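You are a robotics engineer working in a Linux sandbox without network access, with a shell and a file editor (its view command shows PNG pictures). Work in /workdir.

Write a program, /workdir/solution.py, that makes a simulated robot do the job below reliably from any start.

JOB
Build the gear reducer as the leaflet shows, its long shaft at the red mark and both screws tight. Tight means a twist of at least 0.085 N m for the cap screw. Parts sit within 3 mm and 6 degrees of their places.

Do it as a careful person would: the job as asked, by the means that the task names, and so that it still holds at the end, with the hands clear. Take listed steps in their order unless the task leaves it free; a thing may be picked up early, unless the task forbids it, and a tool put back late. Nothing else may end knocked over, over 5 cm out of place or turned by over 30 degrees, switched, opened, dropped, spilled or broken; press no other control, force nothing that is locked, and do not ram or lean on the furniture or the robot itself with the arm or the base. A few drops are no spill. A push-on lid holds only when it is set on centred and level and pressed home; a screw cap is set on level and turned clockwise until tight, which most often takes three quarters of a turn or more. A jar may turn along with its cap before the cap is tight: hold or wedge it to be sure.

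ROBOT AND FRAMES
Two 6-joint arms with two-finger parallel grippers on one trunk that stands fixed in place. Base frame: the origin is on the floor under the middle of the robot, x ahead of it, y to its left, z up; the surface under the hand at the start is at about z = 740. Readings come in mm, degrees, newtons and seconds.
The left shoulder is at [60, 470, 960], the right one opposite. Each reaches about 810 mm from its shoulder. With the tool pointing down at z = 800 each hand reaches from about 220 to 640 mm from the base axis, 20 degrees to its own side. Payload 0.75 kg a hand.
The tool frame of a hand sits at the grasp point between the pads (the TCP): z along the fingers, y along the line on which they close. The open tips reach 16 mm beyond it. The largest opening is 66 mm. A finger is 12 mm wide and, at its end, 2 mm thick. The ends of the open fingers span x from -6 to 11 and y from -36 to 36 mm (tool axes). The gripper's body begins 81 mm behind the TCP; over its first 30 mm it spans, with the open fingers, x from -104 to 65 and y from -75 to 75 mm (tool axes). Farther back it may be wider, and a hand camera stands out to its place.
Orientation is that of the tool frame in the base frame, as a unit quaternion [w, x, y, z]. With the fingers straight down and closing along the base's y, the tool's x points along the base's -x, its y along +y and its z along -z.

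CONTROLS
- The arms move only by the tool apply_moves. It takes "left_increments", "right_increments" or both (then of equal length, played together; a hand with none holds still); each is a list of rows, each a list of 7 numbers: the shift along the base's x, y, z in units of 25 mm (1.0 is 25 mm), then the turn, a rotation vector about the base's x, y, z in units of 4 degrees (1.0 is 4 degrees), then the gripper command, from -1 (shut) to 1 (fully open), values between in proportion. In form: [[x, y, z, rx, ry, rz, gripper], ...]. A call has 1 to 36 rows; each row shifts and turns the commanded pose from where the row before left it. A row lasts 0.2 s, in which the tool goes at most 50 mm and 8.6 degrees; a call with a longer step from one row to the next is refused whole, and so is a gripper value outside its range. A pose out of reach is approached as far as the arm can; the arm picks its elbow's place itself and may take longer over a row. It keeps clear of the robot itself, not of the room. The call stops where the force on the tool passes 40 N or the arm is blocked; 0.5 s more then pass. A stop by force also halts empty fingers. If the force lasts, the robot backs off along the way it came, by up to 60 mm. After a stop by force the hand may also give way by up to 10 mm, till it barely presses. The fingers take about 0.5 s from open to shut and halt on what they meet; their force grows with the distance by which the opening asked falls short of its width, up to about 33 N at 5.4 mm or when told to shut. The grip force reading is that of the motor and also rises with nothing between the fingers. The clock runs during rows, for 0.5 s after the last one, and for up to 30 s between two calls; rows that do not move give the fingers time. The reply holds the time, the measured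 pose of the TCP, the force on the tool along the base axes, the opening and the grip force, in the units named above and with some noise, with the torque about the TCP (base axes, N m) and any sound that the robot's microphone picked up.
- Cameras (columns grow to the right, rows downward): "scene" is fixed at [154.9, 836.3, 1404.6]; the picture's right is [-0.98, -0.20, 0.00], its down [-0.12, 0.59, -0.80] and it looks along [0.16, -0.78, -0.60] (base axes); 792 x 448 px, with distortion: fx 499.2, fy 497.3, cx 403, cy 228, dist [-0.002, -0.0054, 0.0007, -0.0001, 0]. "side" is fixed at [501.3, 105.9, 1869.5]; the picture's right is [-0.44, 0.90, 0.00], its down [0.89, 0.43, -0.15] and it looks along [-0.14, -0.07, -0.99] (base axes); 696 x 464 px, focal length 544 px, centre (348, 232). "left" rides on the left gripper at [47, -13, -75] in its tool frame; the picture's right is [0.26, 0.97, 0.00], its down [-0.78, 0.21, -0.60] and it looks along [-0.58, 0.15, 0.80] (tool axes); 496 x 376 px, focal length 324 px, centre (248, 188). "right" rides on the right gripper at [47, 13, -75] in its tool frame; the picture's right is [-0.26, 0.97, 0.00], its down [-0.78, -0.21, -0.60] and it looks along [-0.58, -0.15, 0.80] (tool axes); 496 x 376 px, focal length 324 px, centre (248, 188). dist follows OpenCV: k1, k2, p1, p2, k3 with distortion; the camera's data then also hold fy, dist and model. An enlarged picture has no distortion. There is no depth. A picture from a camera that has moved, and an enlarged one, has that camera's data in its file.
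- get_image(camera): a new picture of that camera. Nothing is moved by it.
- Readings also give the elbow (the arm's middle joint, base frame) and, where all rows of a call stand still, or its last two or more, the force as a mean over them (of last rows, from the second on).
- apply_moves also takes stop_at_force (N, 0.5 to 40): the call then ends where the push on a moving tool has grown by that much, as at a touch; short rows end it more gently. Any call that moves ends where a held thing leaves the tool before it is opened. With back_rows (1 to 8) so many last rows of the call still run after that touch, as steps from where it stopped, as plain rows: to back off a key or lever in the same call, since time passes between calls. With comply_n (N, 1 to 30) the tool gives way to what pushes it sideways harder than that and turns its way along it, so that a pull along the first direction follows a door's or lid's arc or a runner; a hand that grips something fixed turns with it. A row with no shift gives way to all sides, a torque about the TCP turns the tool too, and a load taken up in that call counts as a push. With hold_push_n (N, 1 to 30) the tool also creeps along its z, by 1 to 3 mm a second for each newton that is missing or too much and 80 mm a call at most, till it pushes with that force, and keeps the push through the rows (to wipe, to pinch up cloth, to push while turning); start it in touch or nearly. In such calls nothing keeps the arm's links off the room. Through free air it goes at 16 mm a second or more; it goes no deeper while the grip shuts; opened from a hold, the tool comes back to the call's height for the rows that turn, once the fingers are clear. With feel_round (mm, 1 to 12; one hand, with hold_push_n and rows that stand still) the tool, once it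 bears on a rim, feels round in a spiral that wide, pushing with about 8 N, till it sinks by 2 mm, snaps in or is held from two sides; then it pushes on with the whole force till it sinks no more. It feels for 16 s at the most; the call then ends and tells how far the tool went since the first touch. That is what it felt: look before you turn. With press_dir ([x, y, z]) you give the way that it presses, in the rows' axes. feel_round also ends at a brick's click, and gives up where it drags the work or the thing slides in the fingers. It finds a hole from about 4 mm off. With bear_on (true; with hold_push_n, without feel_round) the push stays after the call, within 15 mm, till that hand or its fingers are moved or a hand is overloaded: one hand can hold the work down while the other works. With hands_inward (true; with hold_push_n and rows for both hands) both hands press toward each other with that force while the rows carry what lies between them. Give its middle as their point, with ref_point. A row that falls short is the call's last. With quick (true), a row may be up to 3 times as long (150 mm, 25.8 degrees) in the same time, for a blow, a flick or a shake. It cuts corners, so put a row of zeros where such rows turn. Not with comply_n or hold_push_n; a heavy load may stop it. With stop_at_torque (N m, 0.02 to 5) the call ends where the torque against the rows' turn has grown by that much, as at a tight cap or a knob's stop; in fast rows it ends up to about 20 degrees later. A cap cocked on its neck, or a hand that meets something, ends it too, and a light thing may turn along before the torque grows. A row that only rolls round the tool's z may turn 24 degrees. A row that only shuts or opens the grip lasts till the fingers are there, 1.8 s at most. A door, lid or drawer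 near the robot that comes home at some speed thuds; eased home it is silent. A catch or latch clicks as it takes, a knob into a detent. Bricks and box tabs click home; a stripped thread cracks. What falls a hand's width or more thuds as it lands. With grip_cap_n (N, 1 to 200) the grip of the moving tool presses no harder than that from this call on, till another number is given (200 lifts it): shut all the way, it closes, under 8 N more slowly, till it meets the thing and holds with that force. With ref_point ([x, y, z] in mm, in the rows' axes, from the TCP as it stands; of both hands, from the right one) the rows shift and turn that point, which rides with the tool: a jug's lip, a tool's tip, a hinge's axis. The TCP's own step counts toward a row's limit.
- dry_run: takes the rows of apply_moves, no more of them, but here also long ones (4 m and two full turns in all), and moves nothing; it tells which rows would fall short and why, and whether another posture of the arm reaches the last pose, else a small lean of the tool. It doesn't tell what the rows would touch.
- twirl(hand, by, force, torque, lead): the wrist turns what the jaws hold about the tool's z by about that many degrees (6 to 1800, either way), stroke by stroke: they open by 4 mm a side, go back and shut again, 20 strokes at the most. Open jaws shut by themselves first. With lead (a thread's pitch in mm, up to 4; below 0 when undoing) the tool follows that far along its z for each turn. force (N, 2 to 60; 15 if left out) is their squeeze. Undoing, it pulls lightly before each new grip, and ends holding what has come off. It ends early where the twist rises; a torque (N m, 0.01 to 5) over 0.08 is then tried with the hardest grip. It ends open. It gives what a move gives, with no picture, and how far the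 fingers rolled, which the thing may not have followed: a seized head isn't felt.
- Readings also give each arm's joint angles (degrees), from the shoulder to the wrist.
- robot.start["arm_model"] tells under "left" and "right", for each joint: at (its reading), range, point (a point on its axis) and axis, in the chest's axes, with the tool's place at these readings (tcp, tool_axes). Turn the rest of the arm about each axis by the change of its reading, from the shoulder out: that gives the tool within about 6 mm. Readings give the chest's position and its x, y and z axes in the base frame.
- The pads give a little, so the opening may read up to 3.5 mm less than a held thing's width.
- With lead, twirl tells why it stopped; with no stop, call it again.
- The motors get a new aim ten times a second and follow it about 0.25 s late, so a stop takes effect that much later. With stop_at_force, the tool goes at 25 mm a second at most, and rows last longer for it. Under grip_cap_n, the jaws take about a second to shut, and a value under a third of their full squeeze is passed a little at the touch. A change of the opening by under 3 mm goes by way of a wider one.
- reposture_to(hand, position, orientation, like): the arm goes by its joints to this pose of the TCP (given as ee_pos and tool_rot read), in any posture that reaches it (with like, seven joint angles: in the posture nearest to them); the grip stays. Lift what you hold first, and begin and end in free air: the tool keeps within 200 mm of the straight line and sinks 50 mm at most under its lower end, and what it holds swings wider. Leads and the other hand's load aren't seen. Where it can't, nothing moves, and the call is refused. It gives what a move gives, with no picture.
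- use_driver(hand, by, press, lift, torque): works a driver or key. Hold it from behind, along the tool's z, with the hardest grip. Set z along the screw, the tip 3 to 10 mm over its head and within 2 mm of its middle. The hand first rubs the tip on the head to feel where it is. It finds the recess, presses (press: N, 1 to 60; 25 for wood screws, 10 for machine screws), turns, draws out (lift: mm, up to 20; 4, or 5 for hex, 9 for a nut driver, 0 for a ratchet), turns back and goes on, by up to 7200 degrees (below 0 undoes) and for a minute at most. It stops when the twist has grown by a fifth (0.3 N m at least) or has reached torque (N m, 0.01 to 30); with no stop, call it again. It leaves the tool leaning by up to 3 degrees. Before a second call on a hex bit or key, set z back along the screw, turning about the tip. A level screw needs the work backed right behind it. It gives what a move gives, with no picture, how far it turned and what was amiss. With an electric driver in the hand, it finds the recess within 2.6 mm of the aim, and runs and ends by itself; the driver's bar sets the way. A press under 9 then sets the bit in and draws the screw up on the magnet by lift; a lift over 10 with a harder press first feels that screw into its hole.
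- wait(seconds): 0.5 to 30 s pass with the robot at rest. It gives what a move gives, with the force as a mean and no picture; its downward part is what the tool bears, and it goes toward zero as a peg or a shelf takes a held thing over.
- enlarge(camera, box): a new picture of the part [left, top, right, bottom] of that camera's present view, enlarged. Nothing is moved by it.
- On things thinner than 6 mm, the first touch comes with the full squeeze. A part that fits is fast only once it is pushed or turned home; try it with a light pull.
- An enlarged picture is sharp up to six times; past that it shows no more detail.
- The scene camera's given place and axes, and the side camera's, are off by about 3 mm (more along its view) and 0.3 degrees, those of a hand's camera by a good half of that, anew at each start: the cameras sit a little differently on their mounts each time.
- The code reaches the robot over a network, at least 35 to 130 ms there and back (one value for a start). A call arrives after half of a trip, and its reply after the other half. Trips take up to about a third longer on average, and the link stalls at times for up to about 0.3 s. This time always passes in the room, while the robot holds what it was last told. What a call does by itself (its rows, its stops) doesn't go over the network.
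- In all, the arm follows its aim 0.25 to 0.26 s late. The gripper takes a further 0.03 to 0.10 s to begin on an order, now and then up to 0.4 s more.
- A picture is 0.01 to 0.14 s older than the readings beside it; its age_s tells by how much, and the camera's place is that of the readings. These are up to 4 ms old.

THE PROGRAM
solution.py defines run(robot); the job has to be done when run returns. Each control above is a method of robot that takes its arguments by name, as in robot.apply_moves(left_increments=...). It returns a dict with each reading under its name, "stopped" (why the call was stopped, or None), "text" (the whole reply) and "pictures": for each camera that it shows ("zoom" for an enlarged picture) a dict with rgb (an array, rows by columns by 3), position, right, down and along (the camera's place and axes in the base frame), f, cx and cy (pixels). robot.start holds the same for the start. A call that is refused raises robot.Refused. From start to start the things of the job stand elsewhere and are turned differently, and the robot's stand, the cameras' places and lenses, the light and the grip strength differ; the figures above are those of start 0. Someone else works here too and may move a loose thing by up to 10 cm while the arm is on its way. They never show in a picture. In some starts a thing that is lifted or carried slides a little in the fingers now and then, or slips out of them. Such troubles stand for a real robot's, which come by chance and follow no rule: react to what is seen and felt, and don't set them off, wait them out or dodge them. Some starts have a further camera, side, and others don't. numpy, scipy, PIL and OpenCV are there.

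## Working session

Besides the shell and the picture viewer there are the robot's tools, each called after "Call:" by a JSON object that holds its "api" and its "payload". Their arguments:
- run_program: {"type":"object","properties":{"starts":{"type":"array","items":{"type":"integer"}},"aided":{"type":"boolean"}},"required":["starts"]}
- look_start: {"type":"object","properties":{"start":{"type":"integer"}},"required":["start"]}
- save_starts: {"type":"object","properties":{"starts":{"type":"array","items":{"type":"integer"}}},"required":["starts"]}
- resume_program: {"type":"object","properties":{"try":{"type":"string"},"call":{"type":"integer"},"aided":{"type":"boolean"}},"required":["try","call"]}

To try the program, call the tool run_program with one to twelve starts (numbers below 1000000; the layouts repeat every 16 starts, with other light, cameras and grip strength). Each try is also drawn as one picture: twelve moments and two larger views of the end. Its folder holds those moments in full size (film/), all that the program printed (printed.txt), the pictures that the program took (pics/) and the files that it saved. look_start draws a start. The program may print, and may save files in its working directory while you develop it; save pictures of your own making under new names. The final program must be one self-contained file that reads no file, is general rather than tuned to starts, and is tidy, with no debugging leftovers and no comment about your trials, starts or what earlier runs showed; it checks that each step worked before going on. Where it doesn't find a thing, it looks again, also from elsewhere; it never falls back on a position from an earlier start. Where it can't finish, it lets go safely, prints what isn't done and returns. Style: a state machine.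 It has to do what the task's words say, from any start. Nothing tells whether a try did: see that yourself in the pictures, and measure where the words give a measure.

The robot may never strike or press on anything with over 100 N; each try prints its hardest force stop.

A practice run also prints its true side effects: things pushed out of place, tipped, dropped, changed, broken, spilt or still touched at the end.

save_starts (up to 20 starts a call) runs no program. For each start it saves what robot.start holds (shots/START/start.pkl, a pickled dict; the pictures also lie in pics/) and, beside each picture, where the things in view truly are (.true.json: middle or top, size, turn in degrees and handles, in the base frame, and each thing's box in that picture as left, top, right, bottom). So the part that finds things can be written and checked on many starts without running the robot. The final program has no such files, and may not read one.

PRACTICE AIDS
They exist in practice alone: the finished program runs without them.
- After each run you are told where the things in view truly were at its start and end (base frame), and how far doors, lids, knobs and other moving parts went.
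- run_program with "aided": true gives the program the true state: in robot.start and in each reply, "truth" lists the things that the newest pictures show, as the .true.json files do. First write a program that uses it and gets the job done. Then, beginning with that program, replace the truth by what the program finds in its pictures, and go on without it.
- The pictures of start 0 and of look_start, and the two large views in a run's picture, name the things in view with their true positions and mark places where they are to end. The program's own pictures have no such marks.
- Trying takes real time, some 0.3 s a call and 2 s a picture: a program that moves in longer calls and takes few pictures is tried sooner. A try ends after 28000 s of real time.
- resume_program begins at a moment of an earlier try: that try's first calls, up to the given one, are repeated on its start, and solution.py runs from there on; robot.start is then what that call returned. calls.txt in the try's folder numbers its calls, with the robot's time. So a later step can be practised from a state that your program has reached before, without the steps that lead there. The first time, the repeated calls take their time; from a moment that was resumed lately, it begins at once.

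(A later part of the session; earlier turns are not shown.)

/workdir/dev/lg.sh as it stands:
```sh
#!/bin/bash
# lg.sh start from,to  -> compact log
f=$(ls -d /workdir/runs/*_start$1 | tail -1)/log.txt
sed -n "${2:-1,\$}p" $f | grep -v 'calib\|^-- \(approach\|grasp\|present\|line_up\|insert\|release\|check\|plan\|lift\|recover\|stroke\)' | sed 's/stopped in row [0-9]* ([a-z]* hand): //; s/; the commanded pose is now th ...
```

```bash
cd /workdir; dev/lg.sh 163 410,462 150 | grep -v 'TEXT' | grep 'inspect\|!!\|====\|identify' ; echo; dev/lg.sh 175 268,295 150| grep 'inspect\|!!\|====\|grasp'; dev/lg.sh 168 190,210 150| grep 'inspect\|!!\|====\|grasp'; echo; dev/lg.sh 168 325,375 170; dev/lg.sh 168 430,470 170 | grep 'seated\|inserted'
```

```text
===== leg long shaft left 2.19 pitch 20 60 [554.2 236.7 744.7] False
inspect long shaft 0.46 39 [0.2 0.2 3.5 -7.8 0.8 -0.6] -59.16 p545 [([548, 247, 795], -90, 0)]
inspect long shaft 0.62 69 [0 0.2 -0.4 -8.2 1.9 0.4] -62.98 p547 [([548, 247, 795], -90, 0)]
!!!! 'the long shaft has moved'
===== leg long shaft left 2.18 pitch 20 60 [552.1 244.7 744.7] False
inspect long shaft 0.56 44 [0.1 0.1 4.7 0.2 -1.6 0.1] -58.29 p549 [([548, 247, 795], -90, 0)]
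===== leg short shaft left 4.34 pitch 30 60 [551.4 176.8 744.7] False
inspect short shaft 0.57 36 [8.2 1.2 -28.4 -4.3 15.4 1.5] -91.1 p573 [([547, 187, 786], -90, 0)]
!!!! 'the short shaft has moved'
===== leg short shaft left 4.64 pitch 30 0 [563.2 187.7 746.2] False
inspect short shaft 0.38 22 [-8 -1.9 17.8 -1 -11 2.7] -73.26 p575 [([547, 187, 786], -90, 0)]
inspect short shaft 0.54 37 [3.2 -7.9 -41.8 14.1 1.8 -2.1] -133.5 p577 [([547, 187, 786], -90, 0)]
!!!! 'the short shaft has moved'
===== leg short shaft left 5.37 pitch 30 60 [565 173.8 743.5] False
inspect short shaft 0.76 25 [-0.3 -3.5 -38.1 3.9 -3.6 3.2] -171.81 p579 [([547, 187, 786], -90, 0)]
!!!! 'the short shaft has moved'
===== leg short shaft left 4.9 pitch 30 180 [559.3 173.6 746 ] False
inspect short shaft 0.26 13 [-7.5 -3.7 -3.3 9.9 -11 2.7] -175.1 p581 [([547, 187, 786], -90, 0)]
inspect short shaft 0.21 19 [-8.2 -0.4 45.7 1 -5.2 1 ] -126.08 p583 [([547, 187, 786], -90, 0)]
!!!! Lost("the short shaft isn't where it was")
identify small gear 0.53 0.52 0.27 0.27 [522.8 103.8 731.3] 2.93 2.04 p587

===== leg long shaft left 2.64 pitch 25 60 [533.5 267.4 745.3] False
inspect long shaft 0.58 35 [0.2 0.2 11.6 -2.7 -4.3 1.3] -49.93 p412 [([529, 261, 795], -91, 0)]
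!!!! 'the long shaft has moved'
===== leg long shaft left 2.66 pitch 25 0 [528.4 267.4 745.3] False
inspect long shaft 0.4 34 [0.1 -0.2 -6.5 2.3 3.5 -1.6] -56.4 p414 [([529, 261, 795], -91, 0)]
inspect long shaft 0.8 98 [0.1 0.4 -7.9 2.5 3.3 1.2] -57.86 p416 [([529, 261, 795], -91, 0)]
!!!! 'the long shaft has moved'
===== leg long shaft left 2.65 pitch 25 60 [532.6 267.3 745.3] False
inspect long shaft 0.41 26 [0 0 1.9 -1.8 -3.2 0.5] -55.94 p418 [([529, 261, 795], -91, 0)]
inspect long shaft 0.72 88 [-0.2 0.3 -9.3 -0.7 0.1 1.1] -67.17 p420 [([529, 261, 795], -91, 0)]
!!!! 'the long shaft has moved'
===== leg long shaft left 2.65 pitch 20 60 [532.7 267.8 745.3] False
inspect long shaft 0.52 44 [-0.1 -0.2 7.7 -0.3 -1.3 -0.1] -59.42 p422 [([529, 261, 795], -91, 0)]
grasp [-0.4 0.3 -0.2 0.4 1.1 0.1] 11.2
===== leg long shaft left 0.44 pitch 5 60 [552.2 386.7 745.5] False
inspect long shaft 0.64 71 [-0.3 0.1 11.2 0.2 -4.4 0.6] -48.11 p250 [([542, 387, 795], -89, 0)]
!!!! 'the long shaft has moved'
===== leg long shaft left 0.49 pitch 5 60 [548.8 384.3 745.5] False
inspect long shaft 0.79 94 [-0.2 0.1 -13.9 0.7 0.5 1.5] -62 p252 [([542, 387, 795], -89, 0)]
!!!! 'the long shaft has moved'
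===== leg long shaft left 0.43 pitch 5 60 [549.9 384.2 745.5] False
inspect long shaft 0.81 89 [-0.4 0.2 1.1 -0.3 -0.8 1.7] -60.86 p254 [([542, 387, 795], -89, 0)]
grasp [-0.1 -0.1 -0.2 -0.4 -0.1 0 ] 11.1

part small gear 0.93 50 [-58.9 -0.9 67 ] 169.29 was [-59.6 0.9] 170.82 p404
held 1 93 [-0.2 0.1 0 0 0 0 ] 26.9 p406
base 0 0 [0 0 0 0 0 4] p407
dip 0 62 [0 0] [0 0.2 -0.1 -0.7 -0.4 62.9] [-0.1 -0.3 -0.1 -0.1 0.3 58.6] [-2.1 2.6 0.2]
more [-0.4 0 0.2 -0.2 -1.3 55.8] [-1.5 1.3 -0.8]
dip 0 45.5 [0 0] [-0.3 -0.2 0.3 0.4 -0.4 50.5] [0.1 0.1 0 -0.3 -0.3 42.6] [-0.9 -0.5 1.1]
more [-0.1 -0.2 0.1 0.3 -1.2 41.5] [-0.5 -0.7 1.9]
dip 0 10.5 [-0.1 -1.5] [-0.1 0.1 0 -1.1 -2.2 15.6] [-0.2 0.1 0 -1.3 -2.8 8.6] [-1.2 -0.2 1.7]
more [-0.2 0.3 0.2 -1.6 -2.4 5.1] [-1.2 0.1 1.8]
down [-0.4 -0.3 -0.3 -0.2 -3.2 4.6] [-2 0.1 8.8]
held 0.88 67 [3.5 -1.5 1.5 0.1 0.2 0.2] 26.5 p421
down [-0.3 -0.3 0.1 -0.6 -3.1 4.4] [0.2 -2.4 2.7]
held 0.93 74 [2.8 -1.6 2 0.1 0.3 0.3] 26.4 p423
down [-0.5 -0.7 -0.2 -0.4 -3.1 4.6] [-1.4 -0.3 4 ]
held 0.6 48 [2 0.5 0.8 0.4 0.6 -0.1] 26.5 p425
held 0.63 50 [0.9 -0.4 0.3 0 -0.1 -0.3] 26.5 p426
inserted [-0.4 2.2 0.9 -1.7 -2.7 4.2]
seated 0.55 16 | 0.8 60 [-0.7 0.8 -1.3 -2.3 3.1 2.8] | 0.77 58 [-0.6 0.8 -1.3 -2.3 3.4 3 ] p430 [([489, 41, 794], -3, 0)]
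seated 0.46 121 | 0.84 117 [0.2 0.3 0.8 -3.3 3.9 3.1] | 0.87 126 [0.2 0.1 0.8 -3 4.1 3.6] p432 [([489, 41, 794], -3, 0)]
part short shaft 0.46 35 [5.8 -2.1 105.5] -176.49 was [-0.3 -1.9] -179.04 p433
part small gear 0.87 73 [-56.9 -2.1 66.8] 168.7 was [-58.9 -0.9] 169.29 p434
!!!! Setback("the large gear doesn't sit in its place")
===== leg large gear left 6.96 pitch 15 210 [495.5 37.1 781.6] False
inspect large gear 0.84 79 [-0.1 -0.4 0.1 0.7 0.1 0.7] 87.06 p437 [([489, 41, 794], -3, 0)]
grasp [-0.2 -0.1 0.1 0 0.5 -0.6] 26.4
down [-0.4 0.1 -0.1 -2.7 -3.3 2.9] [-3.3 1.8 11.1]
held 0.91 62 [0.5 -0.2 0 -0.3 -0.3 1.3] 26.4 p442
down [-0.6 0.1 -0.3 -1.8 -4.3 4 ] [-2.6 1.4 14.8]
held 0.9 61 [0.5 -0.9 0.1 0 0 0 ] 26.4 p444
down [-0.6 -0.2 -0.5 -2.4 -4.1 4.1] [1.3 -2.5 6 ]
held 0.93 63 [0.2 -0.2 0 0 0 0 ] 26.4 p446
held 0.91 62 [0 0 0 0 0 0] 26.4 p447
inserted [-0.4 0 -0.5 -2.4 -4 4.1]
seated 0.22 13 | 0.92 84 [0.4 -0.1 0 -2.7 4 4.3] | 0.9 82 [0.4 0 0 -2.7 4 4.3] p451 [([489, 41, 794], -3, 0)]
seated 0.25 63 | 0.87 125 [0 0.2 0 -3.4 4.1 3 ] | 0.65 91 [1.7 1.2 0.2 -3.1 4.7 2.6] p453 [([489, 41, 794], -3, 0)]
part short shaft 0.32 24 [1.9 -5.2 105.1] 178.36 was [-0.3 -1.9] 179.95 p454
part small gear 0.86 73 [-56.6 -2.2 66.8] 168.65 was [-56.9 -2.1] 168.7 p455
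!!!! Setback("the large gear doesn't sit in its place")
inserted [-0.6 0.1 -0.2 -2.4 -4.1 4.1]
seated 0.2 12 | 0.91 83 [0.4 0 0.1 -3.2 3.6 3.8] | 0.91 83 [0.5 0 0 -3.1 3.7 3.9] p517 [([489, 40, 794], -3, 0)]
seated 0.38 100 | 0.46 66 [-1 -3.1 -2.4 -1.6 3.5 1.3] | 0.84 114 [0.2 0.1 0.1 -3.4 4 3.2] p519 [([489, 40, 794], -3, 0)]
inserted [-0.1 0.2 -0.1 1.1 -0.4 0.2]
seated 0.61 51 | 0.83 69 [-0.7 1.3 1.6 -0.5 1.9 -3 ] | 0.83 68 [-0.7 1.4 1.6 -0.5 1.9 -3 ] p553 [([486, 41, 794], 52, 0)]
seated 0.55 132 | 0.85 111 [0.1 0 -1 0.1 1.5 -0.9] | 0.86 112 [0.1 0 -1 0 1.5 -0.9] p555 [([486, 41, 794], 52, 0)]
```

```bash
cd /workdir; python3 - <<'E'
import glob,re,collections,numpy as np
for run in ('022','023'):
    D=collections.defaultdict(list)
    for f in sorted(glob.glob(f'runs/{run}_*/log.txt')):
        if f[14:17] in ('154','155','156','157','170','171','172'): continue
        cur=None
        for l in open(f):
            if l.startswith('===== leg'): cur=l.split()[3] if l.split()[3] not in('left','right') else l.split()[2]
            if l.startswith('===== str'): cur='strokes'
            if l.startswith('  base'):
                v=[float(x) for x in re.findall(r'-?[\d.]+',l)];D[cur].append(v[:8])
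    print(run,' '.join(f"{k}: q{np.median(np.array(v)[:,0]):.2f} n{np.median(np.array(v)[:,1]):.0f} xy{np.percentile(np.hypot(*np.array(v)[:,5:7].T),85):.1f} z{np.percentile(abs(np.array(v)[:,7]),85):.1f} |" for k,v in D.items()))
E
diff <(sed -n '/^class Base/,/^class Bearing/p;/^class Assembly/,/def mouth/p' runs/022_start151/solution.py) <(sed -n '/^class Base/,/^class Bearing/p;/^class Assembly/,/def mouth/p' solution.py); sed -n '/^def sight_base/,/^def /p' runs/022_start151/solution.py | cut -c1-170; ls -la runs/018_start6[45]/; ls runs/022_start144/pics runs/022_start149/pics 2>/dev/null | wc -l; find runs -name '*.png' | grep -v film.png | wc -l
```

```text
022 housing: q0.90 n83 xy0.7 z0.8 | bearing: q0.78 n161 xy1.0 z1.1 | shaft: q0.69 n215 xy1.3 z1.2 | gear: q0.84 n24 xy7.8 z0.8 | bar: q0.55 n46 xy4.5 z1.5 | screw: q0.66 n42 xy3.7 z1.5 | strokes: q0.69 n94 xy21.5 z0.7 | wheel: q0.88 n84 xy0.6 z0.4 |
023 housing: q0.84 n86 xy1.5 z0.9 | bearing: q0.69 n143 xy1.5 z1.8 | shaft: q0.68 n253 xy1.0 z1.0 | gear: q0.63 n68 xy5.0 z2.9 | bar: q0.68 n33 xy2.8 z3.8 | screw: q0.61 n64 xy2.8 z2.4 | strokes: q0.67 n205 xy4.4 z1.8 | wheel: q0.78 n120 xy2.8 z1.6 |
5c5
<     plate, seats, posts = 14.0, (-60.0, 0.0, 60.0), (-118.0, 118.0)
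---
>     plate, seats, posts = 14.5, (-60.0, 0.0, 60.0), (-118.0, 118.0)
17a18
>     corners = rectangle(-26.7, 26.7, -21.7, 21.7)  # of the flange, which are rounded
def sight_base(bench, arm, point, wide=False):
    """Measures the reducer's pose in a picture of the part round the point; tells whether enough of it showed."""
    reducer, old = bench.reducer, bench.reducer.pose
    view = bench.look(arm, None if wide else point + box_points(-70, 70, -70, 70, -30, 0, 140))
    others = (Thing(arm.load, view.tool @ arm.in_hand).bodies() if arm.load else []) + bench.bodies(reducer)
    match = fit(view, reducer.shape, old, (0.3, 0.3, 1.5, 4, 4, 1), 5, others)
    if wide and match.quality < 0.6:
        for span, turns in ((25, np.arange(-8, 9, 2)), (110, np.arange(-30, 31, 3))):
            rough = fit(view, reducer.shape, old @ spin(turns), (0.3, 0.3, 9, 90, 90, 1), span, others)
            other = fit(view, reducer.shape, rough.pose, (0.3, 0.3, 1.5, 4, 4, 1), 5, others)
            match = other if other.count > match.count and match.quality < 0.6 else match
    say("  base", match.quality, match.count, to_twist(inv(old) @ match.pose), show("base", view, (reducer.shape, match.pose, others)))  #dev
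    if match.quality > 0.5 and match.count > 45:
        here = carry(inv(old), [point])
        reducer.pose = upright([0, 0, old[2, 3]], yaw_of(match.pose))
        reducer.pose[:2, 3] += (carry(match.pose, here) - carry(reducer.pose, here))[0, :2]
        return True
    return False


def other_views(bench, arm, point, count):
runs/018_start64/:
total 9228
drwxr-xr-x  2 agent agent    4096 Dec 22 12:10 .
drwxr-xr-x 75 agent agent    4096 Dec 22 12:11 ..
-rw-r--r--  1 agent agent    7636 Jan  1  1970 calls.txt
-rw-r--r--  1 agent agent 1284256 Jan  1  1970 film.png
-rw-r--r--  1 agent agent  190451 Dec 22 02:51 log.pkl
-rw-r--r--  1 agent agent   27585 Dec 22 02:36 o001.jpg
-rw-r--r--  1 agent agent   31342 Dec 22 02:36 o002.jpg
-rw-r--r--  1 agent agent   29495 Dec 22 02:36 o003.jpg
-rw-r--r--  1 agent agent   34286 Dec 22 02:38 o004.jpg
-rw-r--r--  1 agent agent   21287 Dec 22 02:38 o005.jpg
-rw-r--r--  1 agent agent   34199 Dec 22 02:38 o006.jpg
-rw-r--r--  1 agent agent   32984 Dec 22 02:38 o007.jpg
-rw-r--r--  1 agent agent   37375 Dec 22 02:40 o008.jpg
-rw-r--r--  1 agent agent   19011 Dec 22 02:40 o009.jpg
-rw-r--r--  1 agent agent   27072 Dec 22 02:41 o010.jpg
-rw-r--r--  1 agent agent   32900 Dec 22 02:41 o011.jpg
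-rw-r--r--  1 agent agent   34386 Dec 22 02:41 o012.jpg
-rw-r--r--  1 agent agent   26530 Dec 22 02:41 o013.jpg
-rw-r--r--  1 agent agent   27673 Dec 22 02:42 o014.jpg
-rw-r--r--  1 agent agent   24893 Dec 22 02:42 o015.jpg
-rw-r--r--  1 agent agent   31880 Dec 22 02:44 o016.jpg
-rw-r--r--  1 agent agent   17432 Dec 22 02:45 o017.jpg
-rw-r--r--  1 agent agent   26129 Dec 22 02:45 o018.jpg
-rw-r--r--  1 agent agent   30088 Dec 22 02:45 o019.jpg
-rw-r--r--  1 agent agent   29147 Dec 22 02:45 o020.jpg
-rw-r--r--  1 agent agent   27303 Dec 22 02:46 o021.jpg
-rw-r--r--  1 agent agent   25172 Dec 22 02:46 o022.jpg
-rw-r--r--  1 agent agent   25513 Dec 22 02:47 o023.jpg
-rw-r--r--  1 agent agent   25682 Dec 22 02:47 o024.jpg
-rw-r--r--  1 agent agent   25191 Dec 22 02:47 o025.jpg
-rw-r--r--  1 agent agent   25491 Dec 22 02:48 o026.jpg
-rw-r--r--  1 agent agent   25225 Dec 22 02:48 o027.jpg
-rw-r--r--  1 agent agent   25351 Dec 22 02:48 o028.jpg
-rw-r--r--  1 agent agent   25371 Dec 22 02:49 o029.jpg
-rw-r--r--  1 agent agent   24477 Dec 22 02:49 o030.jpg
-rw-r--r--  1 agent agent   24508 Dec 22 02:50 o031.jpg
-rw-r--r--  1 agent agent   25407 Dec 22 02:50 o032.jpg
-rw-r--r--  1 agent agent   25033 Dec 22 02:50 o033.jpg
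-rw-r--r--  1 agent agent   16274 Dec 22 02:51 o034.jpg
-rw-r--r--  1 agent agent   26449 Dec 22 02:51 o035.jpg
-rw-r--r--  1 agent agent   42949 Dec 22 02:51 o036.jpg
-rw-r--r--  1 agent agent   38897 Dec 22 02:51 o037.jpg
-rw-r--r--  1 agent agent    9326 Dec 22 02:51 printed.txt
-rw-r--r--  1 agent agent   65399 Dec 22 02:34 solution.py
-rw-r--r--  1 agent agent 6750999 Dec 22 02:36 survey.pkl

runs/018_start65/:
total 8600
drwxr-xr-x  2 agent agent    4096 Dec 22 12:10 .
drwxr-xr-x 75 agent agent    4096 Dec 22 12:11 ..
-rw-r--r--  1 agent agent    5717 Jan  1  1970 calls.txt
-rw-r--r--  1 agent agent 1202059 Jan  1  1970 film.png
-rw-r--r--  1 agent agent  146530 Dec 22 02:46 log.pkl
-rw-r--r--  1 agent agent   24187 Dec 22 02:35 o001.jpg
-rw-r--r--  1 agent agent   30905 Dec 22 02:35 o002.jpg
-rw-r--r--  1 agent agent   37059 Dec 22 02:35 o003.jpg
-rw-r--r--  1 agent agent   31440 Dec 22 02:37 o004.jpg
-rw-r--r--  1 agent agent   38146 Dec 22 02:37 o005.jpg
-rw-r--r--  1 agent agent   31675 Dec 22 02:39 o006.jpg
-rw-r--r--  1 agent agent   32403 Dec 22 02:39 o007.jpg
-rw-r--r--  1 agent agent   31124 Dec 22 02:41 o008.jpg
-rw-r--r--  1 agent agent   37020 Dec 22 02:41 o009.jpg
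-rw-r--r--  1 agent agent   36949 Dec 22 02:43 o010.jpg
-rw-r--r--  1 agent agent   27762 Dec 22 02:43 o011.jpg
-rw-r--r--  1 agent agent   30864 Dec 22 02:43 o012.jpg
-rw-r--r--  1 agent agent   32239 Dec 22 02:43 o013.jpg
-rw-r--r--  1 agent agent   31401 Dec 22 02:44 o014.jpg
-rw-r--r--  1 agent agent   31842 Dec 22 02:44 o015.jpg
-rw-r--r--  1 agent agent   31511 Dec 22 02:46 o016.jpg
-rw-r--r--  1 agent agent   29290 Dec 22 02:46 o017.jpg
-rw-r--r--  1 agent agent   31599 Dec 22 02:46 o018.jpg
-rw-r--r--  1 agent agent    7270 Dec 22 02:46 printed.txt
-rw-r--r--  1 agent agent   65399 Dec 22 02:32 solution.py
-rw-r--r--  1 agent agent 6750321 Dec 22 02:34 survey.pkl
0
0
```

```bash
cd /workdir; dev/lg.sh 164 494,600 130 | grep -v '^held\|^base' | sed 's/\[[-0-9. ]*\]$//' | head -62; echo; dev/lg.sh 168 552,608 150 | grep -v 'identify' | head -30
```

```text
part bridge bar 0.71 25 [1.5 -2.6 103.4] 178.68 was [1.3 -0.3] 178.35 p672
dip 0 29.5 [0 0] [0 0.1 0 0.5 0.1 32.5] [-0.5 -0.7 0.1 2.9 -2.2 28.9] 
dip 1 29.5 [-1.2 0.5] [-0.1 0.2 0 -2.6 0.4 31.6] [-0.6 -0.5 0.1 1.1 -1.5 29.1] 
dip 2 29.5 [-0.5 1.2] [0.2 0.2 0.2 -0.1 1.1 31.2] [-0.8 -0.8 -0.2 1.8 -0.9 29.4] 
dip 3 29.5 [-0.7 -0.3] [-0.1 0.1 0 -1.5 -1.4 31.5] [-0.5 -0.7 -0.1 1 -2.6 29.3] 
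dip 4 29.5 [-1.1 1.7] [-0.2 -0.2 0 -0.8 0.6 31.7] [-0.3 -0.3 -0.1 -0.2 0.6 29.5] 
dip 5 29.5 [-0.3 0 ] [-0.1 0.1 0.1 -0.6 -0.7 32.7] [-0.5 -0.7 -0.2 0.8 -1.5 28.5] 
more [-0.4 -0.5 0 0.9 -1.4 28.6] 
dip 6 29.5 [0.2 2.5] [-0.1 0 0 -0.6 1.9 31.8] [-0.3 -0.7 -0.2 1.2 1.7 28.6] 
dip 7 29.5 [1.4 1.8] [-0.2 -0.2 0 2.1 0.7 33.5] [-0.6 -0.6 0.1 3.2 -0.3 28.2] 
more [-0.6 -0.7 0.1 3.3 -0.4 28.2] 
dip 8 29.5 [0.8 2.1] [0.1 0.2 0 0.4 2.3 30.9] [-0.3 -0.7 -0.1 2.1 1.1 28.6] 
dip 9 29.5 [-1.8 2 ] [-0.1 -0.1 -0.1 -2.3 0.8 31.6] [-0.4 -0.4 -0.2 -0.3 -0.2 29 ] 
dip 10 29.5 [0.6 -0.9] [-0.1 -0.1 0 0.2 -2.8 32.2] [-0.3 -0.5 -0.1 1.3 -3.5 28.6] 
dip 11 29.5 [0.6 -0.3] [-0.1 0.3 0.3 1.4 -1.1 32 ] [-0.4 -0.8 0 2.2 -3.3 28.6] 
inserted 
!!!! Jam('the screw hangs 29 mm above its place')
part bridge bar 1 20 [-2.8 -0.5 102.9] 178.61 was [1.5 -2.6] 178.68 p726
dip 0 29.5 [0 0] [0.2 0.1 0.2 -0.3 0.4 31.3] [0 0.2 0 -0.3 -1.2 24.4] 
dip 0 19.5 [0 0] [0 0.2 0 0.9 2.2 24.4] [-0.5 -0.3 -0.2 1.6 -0.6 18.9] 
dip 1 19.5 [-1.1 -1.2] [0 -0.2 0 -0.5 -0.9 23.6] [-0.4 -0.3 0 -0.8 -1.6 18.9] 
dip 2 19.5 [-1.4 0.2] [0.1 0.2 0 -0.7 2.2 22.7] [-0.5 -0.2 0.1 -0.6 0.5 18.2] 
more [-0.6 -0.3 0 -0.2 -0.2 18.6] 
dip 3 19.5 [0.4 -1.5] [0 -0.1 0 1.2 -1.2 23 ] [-0.4 -0.2 0.2 2 -2.3 18.5] 
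dip 4 19.5 [-0.8 -0.6] [-0.2 -0.1 -0.2 -0.4 -1.5 23.8] [-0.5 -0.2 0.1 0.3 -2.3 18.3] 
more [-0.6 -0.3 0.2 0.5 -2.4 18.3] 
dip 5 19.5 [-2.1 0.3] [0.3 0 -0.1 -4.1 1.1 23.2] [-0.4 -0.1 0.2 -1.1 0.4 18.4] 
more [-0.4 -0.1 0.2 -1 0.3 18.3] 
dip 6 19.5 [-0.3 0.2] [-0.1 0 0 -0.1 -0.2 22.9] [-0.5 -0.1 0 -0.5 -1.2 18.5] 
dip 7 19.5 [1.7 0.3] [-0.3 0 0.1 1 0.1 22.3] [-0.1 -0.1 0.1 1.3 0.1 18.2] 
more [-0.5 -0.2 0.1 2.3 -1.2 18.2] 
dip 8 19.5 [-1.3 0.7] [0.1 0 -0.5 -2.3 0 22.6] [-0.6 -0.4 -0.2 -0.5 -0.3 18.1] 
more [-0.7 -0.2 0.1 0 -1 18 ] 
dip 9 19.5 [3 0.3] [0 -0.3 -0.2 2.9 -0.3 23.6] [-0.5 -0.1 -0.4 2.9 -0.6 18.2] 
more [-0.8 -0.4 0 4.1 -2 18.1] 
dip 10 19.5 [0.6 3.2] [-0.2 -0.1 -0.4 -0.6 2.8 23.8] [-0.5 -0.1 0 1 2 18.1] 
more [-0.5 -0.3 0 1.4 1.8 17.9] 
dip 11 19.5 [-1.9 -1 ] [0 -0.1 -0.2 -0.8 0.2 23.2] [-0.4 -0.3 0.3 0.9 -1.3 19.1] 
inserted 
!!!! Jam('the screw hangs 18 mm above its place')
part bridge bar 1 35 [0.4 -1.2 101.7] 179.3 was [-2.8 -0.5] 178.61 p784
dip 0 29.5 [0 0] [0.2 0 -0.1 -0.1 -0.1 31.6] [-0.3 -0.3 0.1 0.5 -0.5 24.5] 
dip 0 19.5 [0 0] [-0.3 -0.3 0.1 0.9 -0.8 24.5] [0.2 0.2 -0.1 -0.4 0.5 14.5] 
down [0.1 0.3 -0.1 0 0.2 5.4] 
down [0.1 0.1 0 0.4 0.2 -0.7] 
inserted 
seated 0 0 | 0.94 47 [0.1 -0.2 0 -0.2 0.2 0.2] | 0.94 47 [0.1 -0.3 0 -0.2 0.2 0.2] p799 
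===== leg screw right 5.27 pitch 35 70 [617.4 -180 743.1] False
inspect screw 0.75 39 [0 0 0 -4.8 -1.7 0.4] -76.64 p802 
grasp [0.4 0.2 -0.2 0.3 -0.1 0.7] 8.6
part bridge bar 0 0 [0.4 -1.2 102 ] 179.3 was [0.4 -1.2] 179.3 p812
dip 0 29.5 [0 0] [0 0.2 -0.1 -1.3 0.6 31 ] [0.1 -0.1 -0.1 0.2 0 26 ] 
more [0.1 -0.1 -0.1 0.3 0.1 25.2] 
dip 0 19.5 [0 0] [0.1 -0.1 -0.1 -2 -1.2 25.2] [-0.1 0.1 0 -2.5 0.3 15.9] 
down [0.1 -0.2 0.1 -1.5 0.8 8.9] 
down [0.3 0 0.1 -1.3 1.6 3.3] 
inserted 
seated 0 0 | 0.82 41 [-0.3 0.2 0 -3.4 -1.7 0.8] | 0.84 42 [-0.6 0.3 0 -3.7 -2.2 1.1] p829 

-- set_down r screw t 1135.4 call 663
held 0.85 40 [0.6 1.1 0 0.5 -0.4 0.3] 8.5 p666
held 0.81 39 [0.1 0.1 0 0.1 -0.2 0.2] 8.5 p669
stood [0.3 0.9 0 -2.9 2.6 3.7]
inspect screw 0.39 27 [-4 -4.8 0 -13.9 -5.3 -17.4] -79.98 p677 []
inspect screw 0.27 19 [1.9 -3.3 0 -15.3 -7.6 -3.6] -79.94 p679 []
!!!! Lost("the screw isn't where it was")
-- take_stock r screw t 1162.8 call 679
stock []
===== leg screw right 10.49 pitch 25 60 [620.2 -234.4 743.5] [375 50]
inspect screw 0.84 42 [0 0.1 0 -2.5 -1.8 0.1] -102.48 p686 []
grasp [0.1 0.4 0.3 0.9 -0.5 0.4] 9.0
-- set_down r screw t 1186.1 call 692
held 0.81 42 [1.9 1 0 -0.5 -0.8 0.6] 9 p695
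held 0.79 41 [-0.2 0.1 0 0.2 0.2 -0.2] 9 p698
stood [0.2 -0.1 -0.1 1.3 2.4 1.6]
inspect screw 0.93 62 [0.1 -0.1 0 0.2 0.5 0.1] -0.1 p704 []
===== leg screw left 0.12 pitch 0 300 [376.4 52.8 739.5] False
inspect screw 0.84 56 [0 -0.1 0 0.5 0.5 -0.2] -0.1 p707 []
grasp [0.1 -0.1 0.1 0.2 0 -0.2] 8.9
held 0.7 31 [-0.7 0.7 0 0.1 0.1 -0.1] 8.9 p714
base 0.71 102 [-0.2 0 -0.5 -0.4 -0.8 -1.5] p715
part bridge bar 0.59 27 [-0.3 -5.5 102.1] 178.44 was [-1 -1] 179.81 p716
held 0.68 30 [0 0 0 0 0 0] 8.9 p718
base 0.6 50 [-0.2 -0.1 0 0.1 -0.3 -0.1] p719
dip 0 29.5 [0 0] [0.1 0.2 0 -0.2 1.4 32.5] [0 -0.4 0 0.5 -1.2 24.8] [0.1 -0.1 1.8]
dip 0 19.5 [0 0] [0 -0.4 0 -1.7 -0.7 24.8] [-0.1 -0.1 0.2 0.2 -0.9 16.4] [-5.8 2.8 0.1]
more [-0.1 -0.3 0.1 1 -1.1 12.3] [0.8 0.6 1.7]
down [-0.4 -0.4 0 0.1 -0.8 4.5] [0.5 -1.6 0.9]
down [0 0 0 -0.3 -0.2 0.9] [-7.7 5.6 2.7]
```

```bash
cd /workdir; ls; wc -l src/*; ls dev; ls runs | tail -5
```

```text
__pycache__
dev
pics
runs
shots
solution.py
src
start0
   162 src/10_geometry.py
    42 src/15_dev.py
   185 src/20_arm.py
   262 src/30_edges.py
   297 src/40_shapes.py
   173 src/50_bench.py
   312 src/55_finding.py
   303 src/60_plan.py
   167 src/70_fitting.py
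   413 src/80_job.py
  2316 total
__pycache__
basefit.py
det.pkl
explore.py
fit.py
kin.py
lg.sh
lib.py
mk.sh
mont.py
ov.py
planall.py
rp.py
shape.py
src_ctx4
src_ctx6
src_ctx7
src_ctx8
stub.py
sub.py
sv.py
t_body.py
t_full.py
t_side.py
t_steps.py
test_calib.py
test_geom.py
test_hand.py
test_rest.py
test_skill.py
test_x1.py
023_start170
023_start171
023_start172
023_start174
023_start175
```

```bash
cd /workdir; cat src/10_geometry.py src/15_dev.py src/20_arm.py
```

```text
from collections import Counter, namedtuple
from functools import cached_property, lru_cache
from itertools import chain, islice

import cv2
import numpy as np
from scipy.optimize import least_squares
from scipy.spatial import ConvexHull
from scipy.spatial.transform import Rotation

inv = np.linalg.inv
norm = np.linalg.norm


class Setback(Exception):
    """A step did not work out; the state machine decides what to do about it."""


class Lost(Setback):
    """A thing isn't where it was taken to be."""

    def __init__(self, shape, point, why):
        super().__init__("the %s %s" % (shape.name, why))
        self.point = point


class Jam(Setback):
    """A held thing didn't go into its place."""


# ---------------------------------------------------------------- geometry (mm, degrees, 4 x 4 poses)

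def pose(R=None, p=(0, 0, 0)):
    R = np.eye(3) if R is None else np.asarray(R)
    T = np.zeros(np.broadcast_shapes(R.shape[:-2], np.shape(p)[:-1]) + (4, 4))
    T[..., :3, :3], T[..., :3, 3], T[..., 3, 3] = R, p, 1
    return T


def rot(axis, degrees):
    """Rotation matrices about x (0), y (1) or z (2)."""
    a = np.radians(degrees)
    i, j = (axis + 1) % 3, (axis + 2) % 3
    R = np.zeros(np.shape(a) + (3, 3))
    R[..., axis, axis] = 1
    R[..., i, i] = R[..., j, j] = np.cos(a)
    R[..., j, i], R[..., i, j] = np.sin(a), -np.sin(a)
    return R


def shift(x=0.0, y=0.0, z=0.0):
    return pose(p=np.stack(np.broadcast_arrays(x, y, z), -1))


def spin(degrees):
    return pose(rot(2, degrees))


def upright(p, yaw=0.0):
    return pose(rot(2, yaw), p)


def from_twist(x):
    return pose(Rotation.from_rotvec(x[:3], degrees=True).as_matrix(), x[3:6])


def turn_of(R):
    return Rotation.from_matrix(R[..., :3, :3]).as_rotvec(degrees=True)


def to_twist(T):
    return np.concatenate([turn_of(T), T[..., :3, 3]], -1)


def carry(T, points):
    return np.asarray(points, float) @ np.swapaxes(T[..., :3, :3], -1, -2) + T[..., None, :3, 3]


def yaw_of(T):
    return np.degrees(np.arctan2(T[..., 1, 0] - T[..., 0, 1], T[..., 0, 0] + T[..., 1, 1]))


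def tilt_of(T):
    return np.degrees(np.arccos(np.clip(T[..., 2, 2], -1, 1)))


def wrap(angle, period=360.0):
    return (angle + period / 2) % period - period / 2


def unit(degrees):
    a = np.radians(degrees)
    return np.stack([np.cos(a), np.sin(a)], -1)


def grid(*axes):
    return [axis.ravel() for axis in np.meshgrid(*axes, indexing="ij")]


def within(points, low, high):
    """The indices of the points that lie in the box."""
    found = np.flatnonzero(points[:, 2] < high[2])
    return found[((points[found] > low) & (points[found] < high)).all(1)]


def about(point, T):
    """The motion T carried out about the point."""
    return pose(p=point) @ T @ pose(p=-np.asarray(point))


def between(A, B, share):
    """The pose that lies this share of the way from A to B."""
    R = Rotation.from_rotvec(turn_of(B @ inv(A)) * share, degrees=True).as_matrix()
    return pose(R @ A[:3, :3], A[:3, 3] + (B[:3, 3] - A[:3, 3]) * share)


class Solid:
    """A convex body, kept as its corners and its bounding planes."""

    def __init__(self, corners):
        self.corners = np.asarray(corners, float)
        self.planes = np.unique(ConvexHull(self.corners).equations.round(5), axis=0)
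        self.spine = np.linspace(*([*self.corners.mean(0)[:2], z] for z in np.sort(self.corners[:, 2])[[0, -1]]), 3)

    def depth(self, points):
        """About the distance of the points from the body; negative inside."""
        return (points @ self.planes[:, :3].T + self.planes[:, 3]).max(-1)

    def hides(self, points, eye, margin):
        """Which points the body, grown by the margin, hides from the eye."""
        start = points @ self.planes[:, :3].T + self.planes[:, 3] - margin
        slope = (eye - points) @ self.planes[:, :3].T
        slope[np.abs(slope) < 1e-9] = 1e-9
        t = -start / slope
        enter = np.where(slope < 0, t, 0).max(1)
        leave = np.where(slope > 0, t, 1).min(1)
        return enter < leave


def prism(outline, z0, z1):
    return Solid([[x, y, z] for x, y in outline for z in (z0, z1)])


def cylinder(radius, z0, z1, x=0.0, y=0.0):
    return prism(polygon(radius, 16) + [x, y], z0, z1)


def rectangle(x0, x1, y0, y1):
    return np.array([[x0, y0], [x1, y0], [x1, y1], [x0, y1]], float)


def rounded(half_x, half_y, radius):
    corners = rectangle(radius - half_x, half_x - radius, radius - half_y, half_y - radius)
    return np.vstack([corner + radius * unit(180 + 90 * k + np.linspace(0, 90, 4)) for k, corner in enumerate(corners)])


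def polygon(radius, count=24):
    return radius * unit(np.arange(count) * 360 / count)


def block(x0, x1, y0, y1, z0, z1):
    return prism(rectangle(x0, x1, y0, y1), z0, z1)
#devblock
import pickle, time, os, traceback, re
np.set_printoptions(suppress=True, precision=1, linewidth=250)
MOVES = []; SNAPS = {}; LOG = []; ROBOT = []
def say(*a):
    if not LOG: LOG.append(open("log.txt", "w"))
    text = " ".join(str(round(float(x), 2) if isinstance(x, (float, np.floating)) else x) for x in a)
    LOG[0].write(re.sub(r"\[ +", "[", re.sub(r"(?<=\S)  +", " ", text)) + "\n"); LOG[0].flush()
def show(tag, v, *items):
    n = ROBOT[0].calls + 1
    SNAPS[n].setdefault("shown", []).append((tag, [(getattr(m, "name", ""), isinstance(m, Assembly), T) for m, T, _ in items]))
    return "[p%d]" % n
def snapshot(bench, arm):
    r = ROBOT[0]
    SNAPS[r.calls + 1] = dict(side=arm.side, errors=arm.errors.copy(), mount=arm.mount, opening=arm.opening(), load=arm.load and arm.load.name, in_hand=None if arm.in_hand is None else arm.in_hand.copy(), table=bench.table,
        base=bench.reducer.pose.copy(), things=[(t.shape.name, t.pose.copy()) for t in bench.things], seated=[(t.shape.name, t.pose.copy()) for t in bench.reducer.shape.things], truth=r.last.get("truth"))
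def truth_near(bench, thing):
    T = ROBOT[0].last.get("truth") or []; T = T["things"] if isinstance(T, dict) else T
    return [(t["centre"], t["yaw"], t["tilt"]) for t in T if t["name"].split()[-1] == thing.shape.name.split()[-1] and norm(np.array(t["centre"][:2]) - thing.pose[:2, 3]) < 35]
class Counted:
    def __init__(self, robot):
        self._robot, self.start, self.Refused, self.calls, self.last, self.t, self.stops = robot, robot.start, robot.Refused, 0, robot.start, 0, ""
        ROBOT[:] = [self]
    def __getattr__(self, name):
        def call(**k):
            self.calls += 1
            self.last = r = getattr(self._robot, name)(**k)
            self.t = r.get("t", self.t)
            if name == "apply_moves":
                extra = [l for l in r["text"].split("\n") if not re.match(r"(t|left_.*|right_.*|chest .*|truth):|.* joints allow a turn", l) and l != self.stops]
                for l in extra:
                    if l.startswith("stops so far"): self.stops = l
                if extra: say("      TEXT", self.calls, " | ".join(extra)[:260])
            return r
        return call
def dev_run(job):
    n = int(os.getcwd().split("start")[-1])
    if "dev_setup" in globals(): dev_setup(job, n)
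    try: job.run()
    except Exception: say(traceback.format_exc()); print(traceback.format_exc()[-400:])
    finally: pickle.dump(dict(moves=MOVES, snaps=SNAPS), open("log.pkl", "wb"))
#enddev


# ---------------------------------------------------------------- the arms

MAX_OPENING = 66.0
JOINT_LEVER = np.array([9.0, 9.0, 6.0, 3.5, 3.5, 1.0])  # mm at the tool for a degree at the joint


class Arm:
    """One arm: kinematics, calibration and motion. Poses are true poses unless they are called read."""

    def __init__(self, robot, side):
        self.robot, self.side = robot, side
        start = robot.start
        model = start["arm_model"][side]
        points = np.array(model["point"]) + start["chest position"]
        tool = pose(Rotation.from_matrix(np.transpose(model["tool_axes"])).as_matrix(),
                    np.add(model["tcp"], start["chest position"]))
        self.shoulder = points[1]
        self.upper, self.fore = norm(points[3] - points[1]), norm(points[5] - points[3])
        self.hand = norm(tool[:3, 3] - points[5])
        ahead, _, up = rot(2, -self.bearing(points[5])) @ (points[3] - points[1])
        self.bend = np.degrees(np.arctan2(ahead, up)) - model["at"][1]
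        self.reply = start
        self.mount = inv(self.read()) @ camera_pose(start["pictures"][side])
        self.errors = np.zeros(18)  # of the joints' zeros, the camera's seat and the arm's own seat
        joints = self.inverse(self.read())
        self.command = self.forward(joints + self.slack(joints)[0])  # a guess at first, as the robot doesn't tell it
        self.grip = MAX_OPENING
        self.load, self.in_hand = None, None  # the shape that it holds, and its pose in the tool frame

    def forward(self, q):
        q = np.asarray(q, float)
        waist = rot(2, q[..., 0])
        fore = waist @ rot(1, q[..., 1] + q[..., 2])
        R = fore @ rot(2, q[..., 3]) @ rot(1, q[..., 4]) @ rot(2, q[..., 5])
        upper = (waist @ rot(1, q[..., 1] + self.bend))[..., 2]
        return pose(R, self.shoulder + self.upper * upper + self.fore * fore[..., 2] + self.hand * R[..., 2])

    def inverse(self, T):
        """Joint angles, elbow up; a pose that is too far gives the stretched arm."""
        wrist = T[..., :3, 3] - self.hand * T[..., :3, 2] - self.shoulder
        reach = np.minimum(norm(wrist, axis=-1), self.upper + self.fore - 1e-6)
        waist = np.degrees(np.arctan2(wrist[..., 1], wrist[..., 0]))
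        line = np.degrees(np.arctan2(norm(wrist[..., :2], axis=-1), wrist[..., 2]))
        rise, fall = (np.degrees(np.arccos(np.clip((a * a + reach ** 2 - b * b) / (2 * a * reach), -1, 1)))
                      for a, b in ((self.upper, self.fore), (self.fore, self.upper)))
        W = np.swapaxes(rot(2, waist) @ rot(1, line + fall), -1, -2) @ T[..., :3, :3]
        return np.stack([waist, line - rise - self.bend, rise + fall + self.bend,
                         np.degrees(np.arctan2(W[..., 1, 2], W[..., 0, 2])), tilt_of(W),
                         np.degrees(np.arctan2(W[..., 2, 1], -W[..., 2, 0]))], -1)

    def stand(self):
        return pose(p=self.shoulder) @ from_twist(self.errors[12:]) @ pose(p=-self.shoulder)

    def at(self, q):
        """The tool's true pose at these joint readings."""
        return self.stand() @ self.forward(q + self.errors[:6])

    def joints(self, T):
        """The joint readings at which the tool truly has this pose."""
        return self.inverse(inv(self.stand()) @ T) - self.errors[:6]

    def ease(self, T):
        """Degrees to spare at the tightest joint; negative out of reach."""
        q = self.joints(T)
        low, high = [-120, -60, 22, -80, 12, -172], [120, 67, 150, 80, 123, 172]
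        return np.minimum(q - low, high - q).min(-1)

    def bearing(self, points):
        """The direction in which points lie from the shoulder."""
        return np.degrees(np.arctan2(points[..., 1] - self.shoulder[1], points[..., 0] - self.shoulder[0]))

    def read(self):
        w, x, y, z = self.reply[self.side + "_tool_rot"]
        return pose(Rotation.from_quat([x, y, z, w]).as_matrix(), self.reply[self.side + "_ee_pos"])

    def tool(self):
        return self.at(self.inverse(self.read()))

    def lens(self):
        """The camera's pose in the tool frame."""
        return self.mount @ from_twist(self.errors[6:12])

    def opening(self):
        return self.reply[self.side + "_opening"]

    def force(self): return np.array(self.reply[self.side + "_wrist_force"])  #dev
    def held(self):
        """The load where it is now."""
        return Thing(self.load, self.tool() @ self.in_hand)

    def slack(self, q):
        """How far each joint's command has to lead it against gravity, and how much more against friction."""
        upper, fore = (np.sin(np.radians(angle)) for angle in (q[..., 1] + self.bend, q[..., 1] + q[..., 2]))
        hand = (rot(2, -q[..., 0]) @ self.forward(q)[..., :3, :3])[..., 2]
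        elbow = 0.42 * fore + 0.1 * hand[..., 0]
        shoulder = np.abs(0.66 * upper + elbow)
        none = np.zeros_like(elbow)
        return (np.stack([none, -1.35 * shoulder, -1.05 * elbow, none, none, none], -1),
                np.stack([none, 0.65 * shoulder, none, none, none, none], -1) + [0.12, 0.22, 0.38, 0.16, 0.2, 0.15])

    def send(self, commands, **options):
        """Plays read poses as rows; returns why the robot stopped, or None."""
        stopped = None
        for first in range(0, len(commands), 36):
            rows, before = [], self.command
            for T in commands[first:first + 36]:
                step = np.r_[(T[:3, 3] - before[:3, 3]) / 25, turn_of(T @ inv(before)) / 4]
                rows.append(step.tolist() + [2 * self.grip / MAX_OPENING - 1])
                before = T
            self.reply = self.robot.apply_moves(**{self.side + "_increments": rows}, **options)
            stopped = self.reply["stopped"]
            self.command = self.read() if stopped else before
            if stopped:
                break
        if self.load and self.opening() < 0.6 * self.load.width - 2:
            shape, self.load = self.load, None
            raise Lost(shape, self.tool()[:3, 3], "slipped from the fingers")
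        return stopped

    def follow(self, path, speed=40.0, turn=7.0, free=True, **options):
        """Moves along joint readings (rows of six), starting and ending gently, and allows for sag and friction."""
        here = self.inverse(self.read())
        path = np.vstack([here, path])
        sag, friction = self.slack(path)
        aims, heading = [self.inverse(self.command)], np.zeros(6)
        for k in range(1, len(path)):
            step = path[k] - path[k - 1]
            heading = np.where(np.abs(step) * JOINT_LEVER > 0.2, np.sign(step), heading)
            aims.append(path[k] + sag[k] + friction[k] * heading)
        fine = np.vstack([np.linspace(a, b, 12, endpoint=False) for a, b in zip(aims, aims[1:])] + [aims[-1]])
        poses = self.forward(fine)
        rows = np.maximum(norm(np.diff(poses[:, :3, 3], axis=0), axis=1) / speed,
                          norm(turn_of(poses[1:] @ inv(poses[:-1])), axis=1) / turn)
        progress = np.r_[0, np.cumsum(rows + 1e-6)]
        count = max(int(progress[-1]), 1)
        while True:
            count += 1
            pace = np.minimum(np.minimum(np.arange(1, count + 1) * 0.35, np.arange(count, 0, -1) * 0.25), 1)
            if pace.sum() >= progress[-1]:
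                break
        marks = np.cumsum(pace) / pace.sum() * progress[-1]
        stopped = self.send(self.forward(np.stack([np.interp(marks, progress, column) for column in fine.T], 1)), **options)
        there = self.inverse(self.read())
        MOVES.append((self.side, here, path, aims[-1], there, speed, self.load and self.load.name, self.force(), self.reply[self.side + "_moment"], free))  #dev
        if free and not stopped:
            lag = aims[-1] - there - sag[-1]
            expected = np.where((there - path[-2]) * heading > 0.05, friction[-1] * heading,
                                np.clip(lag, -friction[-1], friction[-1]))
            self.command = self.forward(aims[-1] + 0.6 * (expected - lag))
        return stopped

    def straight(self, T):
        """Tool poses along the straight way to the pose."""
        here = self.tool()
        count = 1 + int(max(norm(T[:3, 3] - here[:3, 3]) / 15, norm(turn_of(T @ inv(here))) / 10))
        return np.array([between(here, T, (k + 1) / count) for k in range(count)])

    def line(self, T, speed=20.0, **options):
        return self.follow(self.joints(self.straight(T)), speed, **options)

    def lift(self, height, speed=10.0, **options):
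        """Moves straight up, as far as the arm's reach allows."""
        tools = shift(z=np.linspace(0, height, 9)) @ self.tool()
        ease = self.ease(tools)
        return self.line(tools[ease > min(ease[0], 0) - 4][-1], speed, **options)

    def settle(self, T, tolerance=1.0, speed=20.0):
        """Moves to the pose and makes up for what the soft joints leave over."""
        for attempt in range(4):
            miss = to_twist(inv(T) @ self.tool())
            if norm(miss[3:]) < tolerance and norm(miss[:3]) < max(tolerance, 0.8):
                return
            if (attempt and norm(miss[3:]) > 12 - 2 * attempt) or (attempt < 3 and self.line(T, speed)):
                raise Setback("the %s hand met something on its way" % self.side)

    def set_grip(self, opening, **options):
        self.grip = float(np.clip(opening, 0, MAX_OPENING))
        return self.send([self.command] * 2, **options)


def camera_pose(picture):
    axes = np.transpose([picture["right"], picture["down"], picture["along"]])
    return pose(Rotation.from_matrix(axes).as_matrix(), picture["position"])
```

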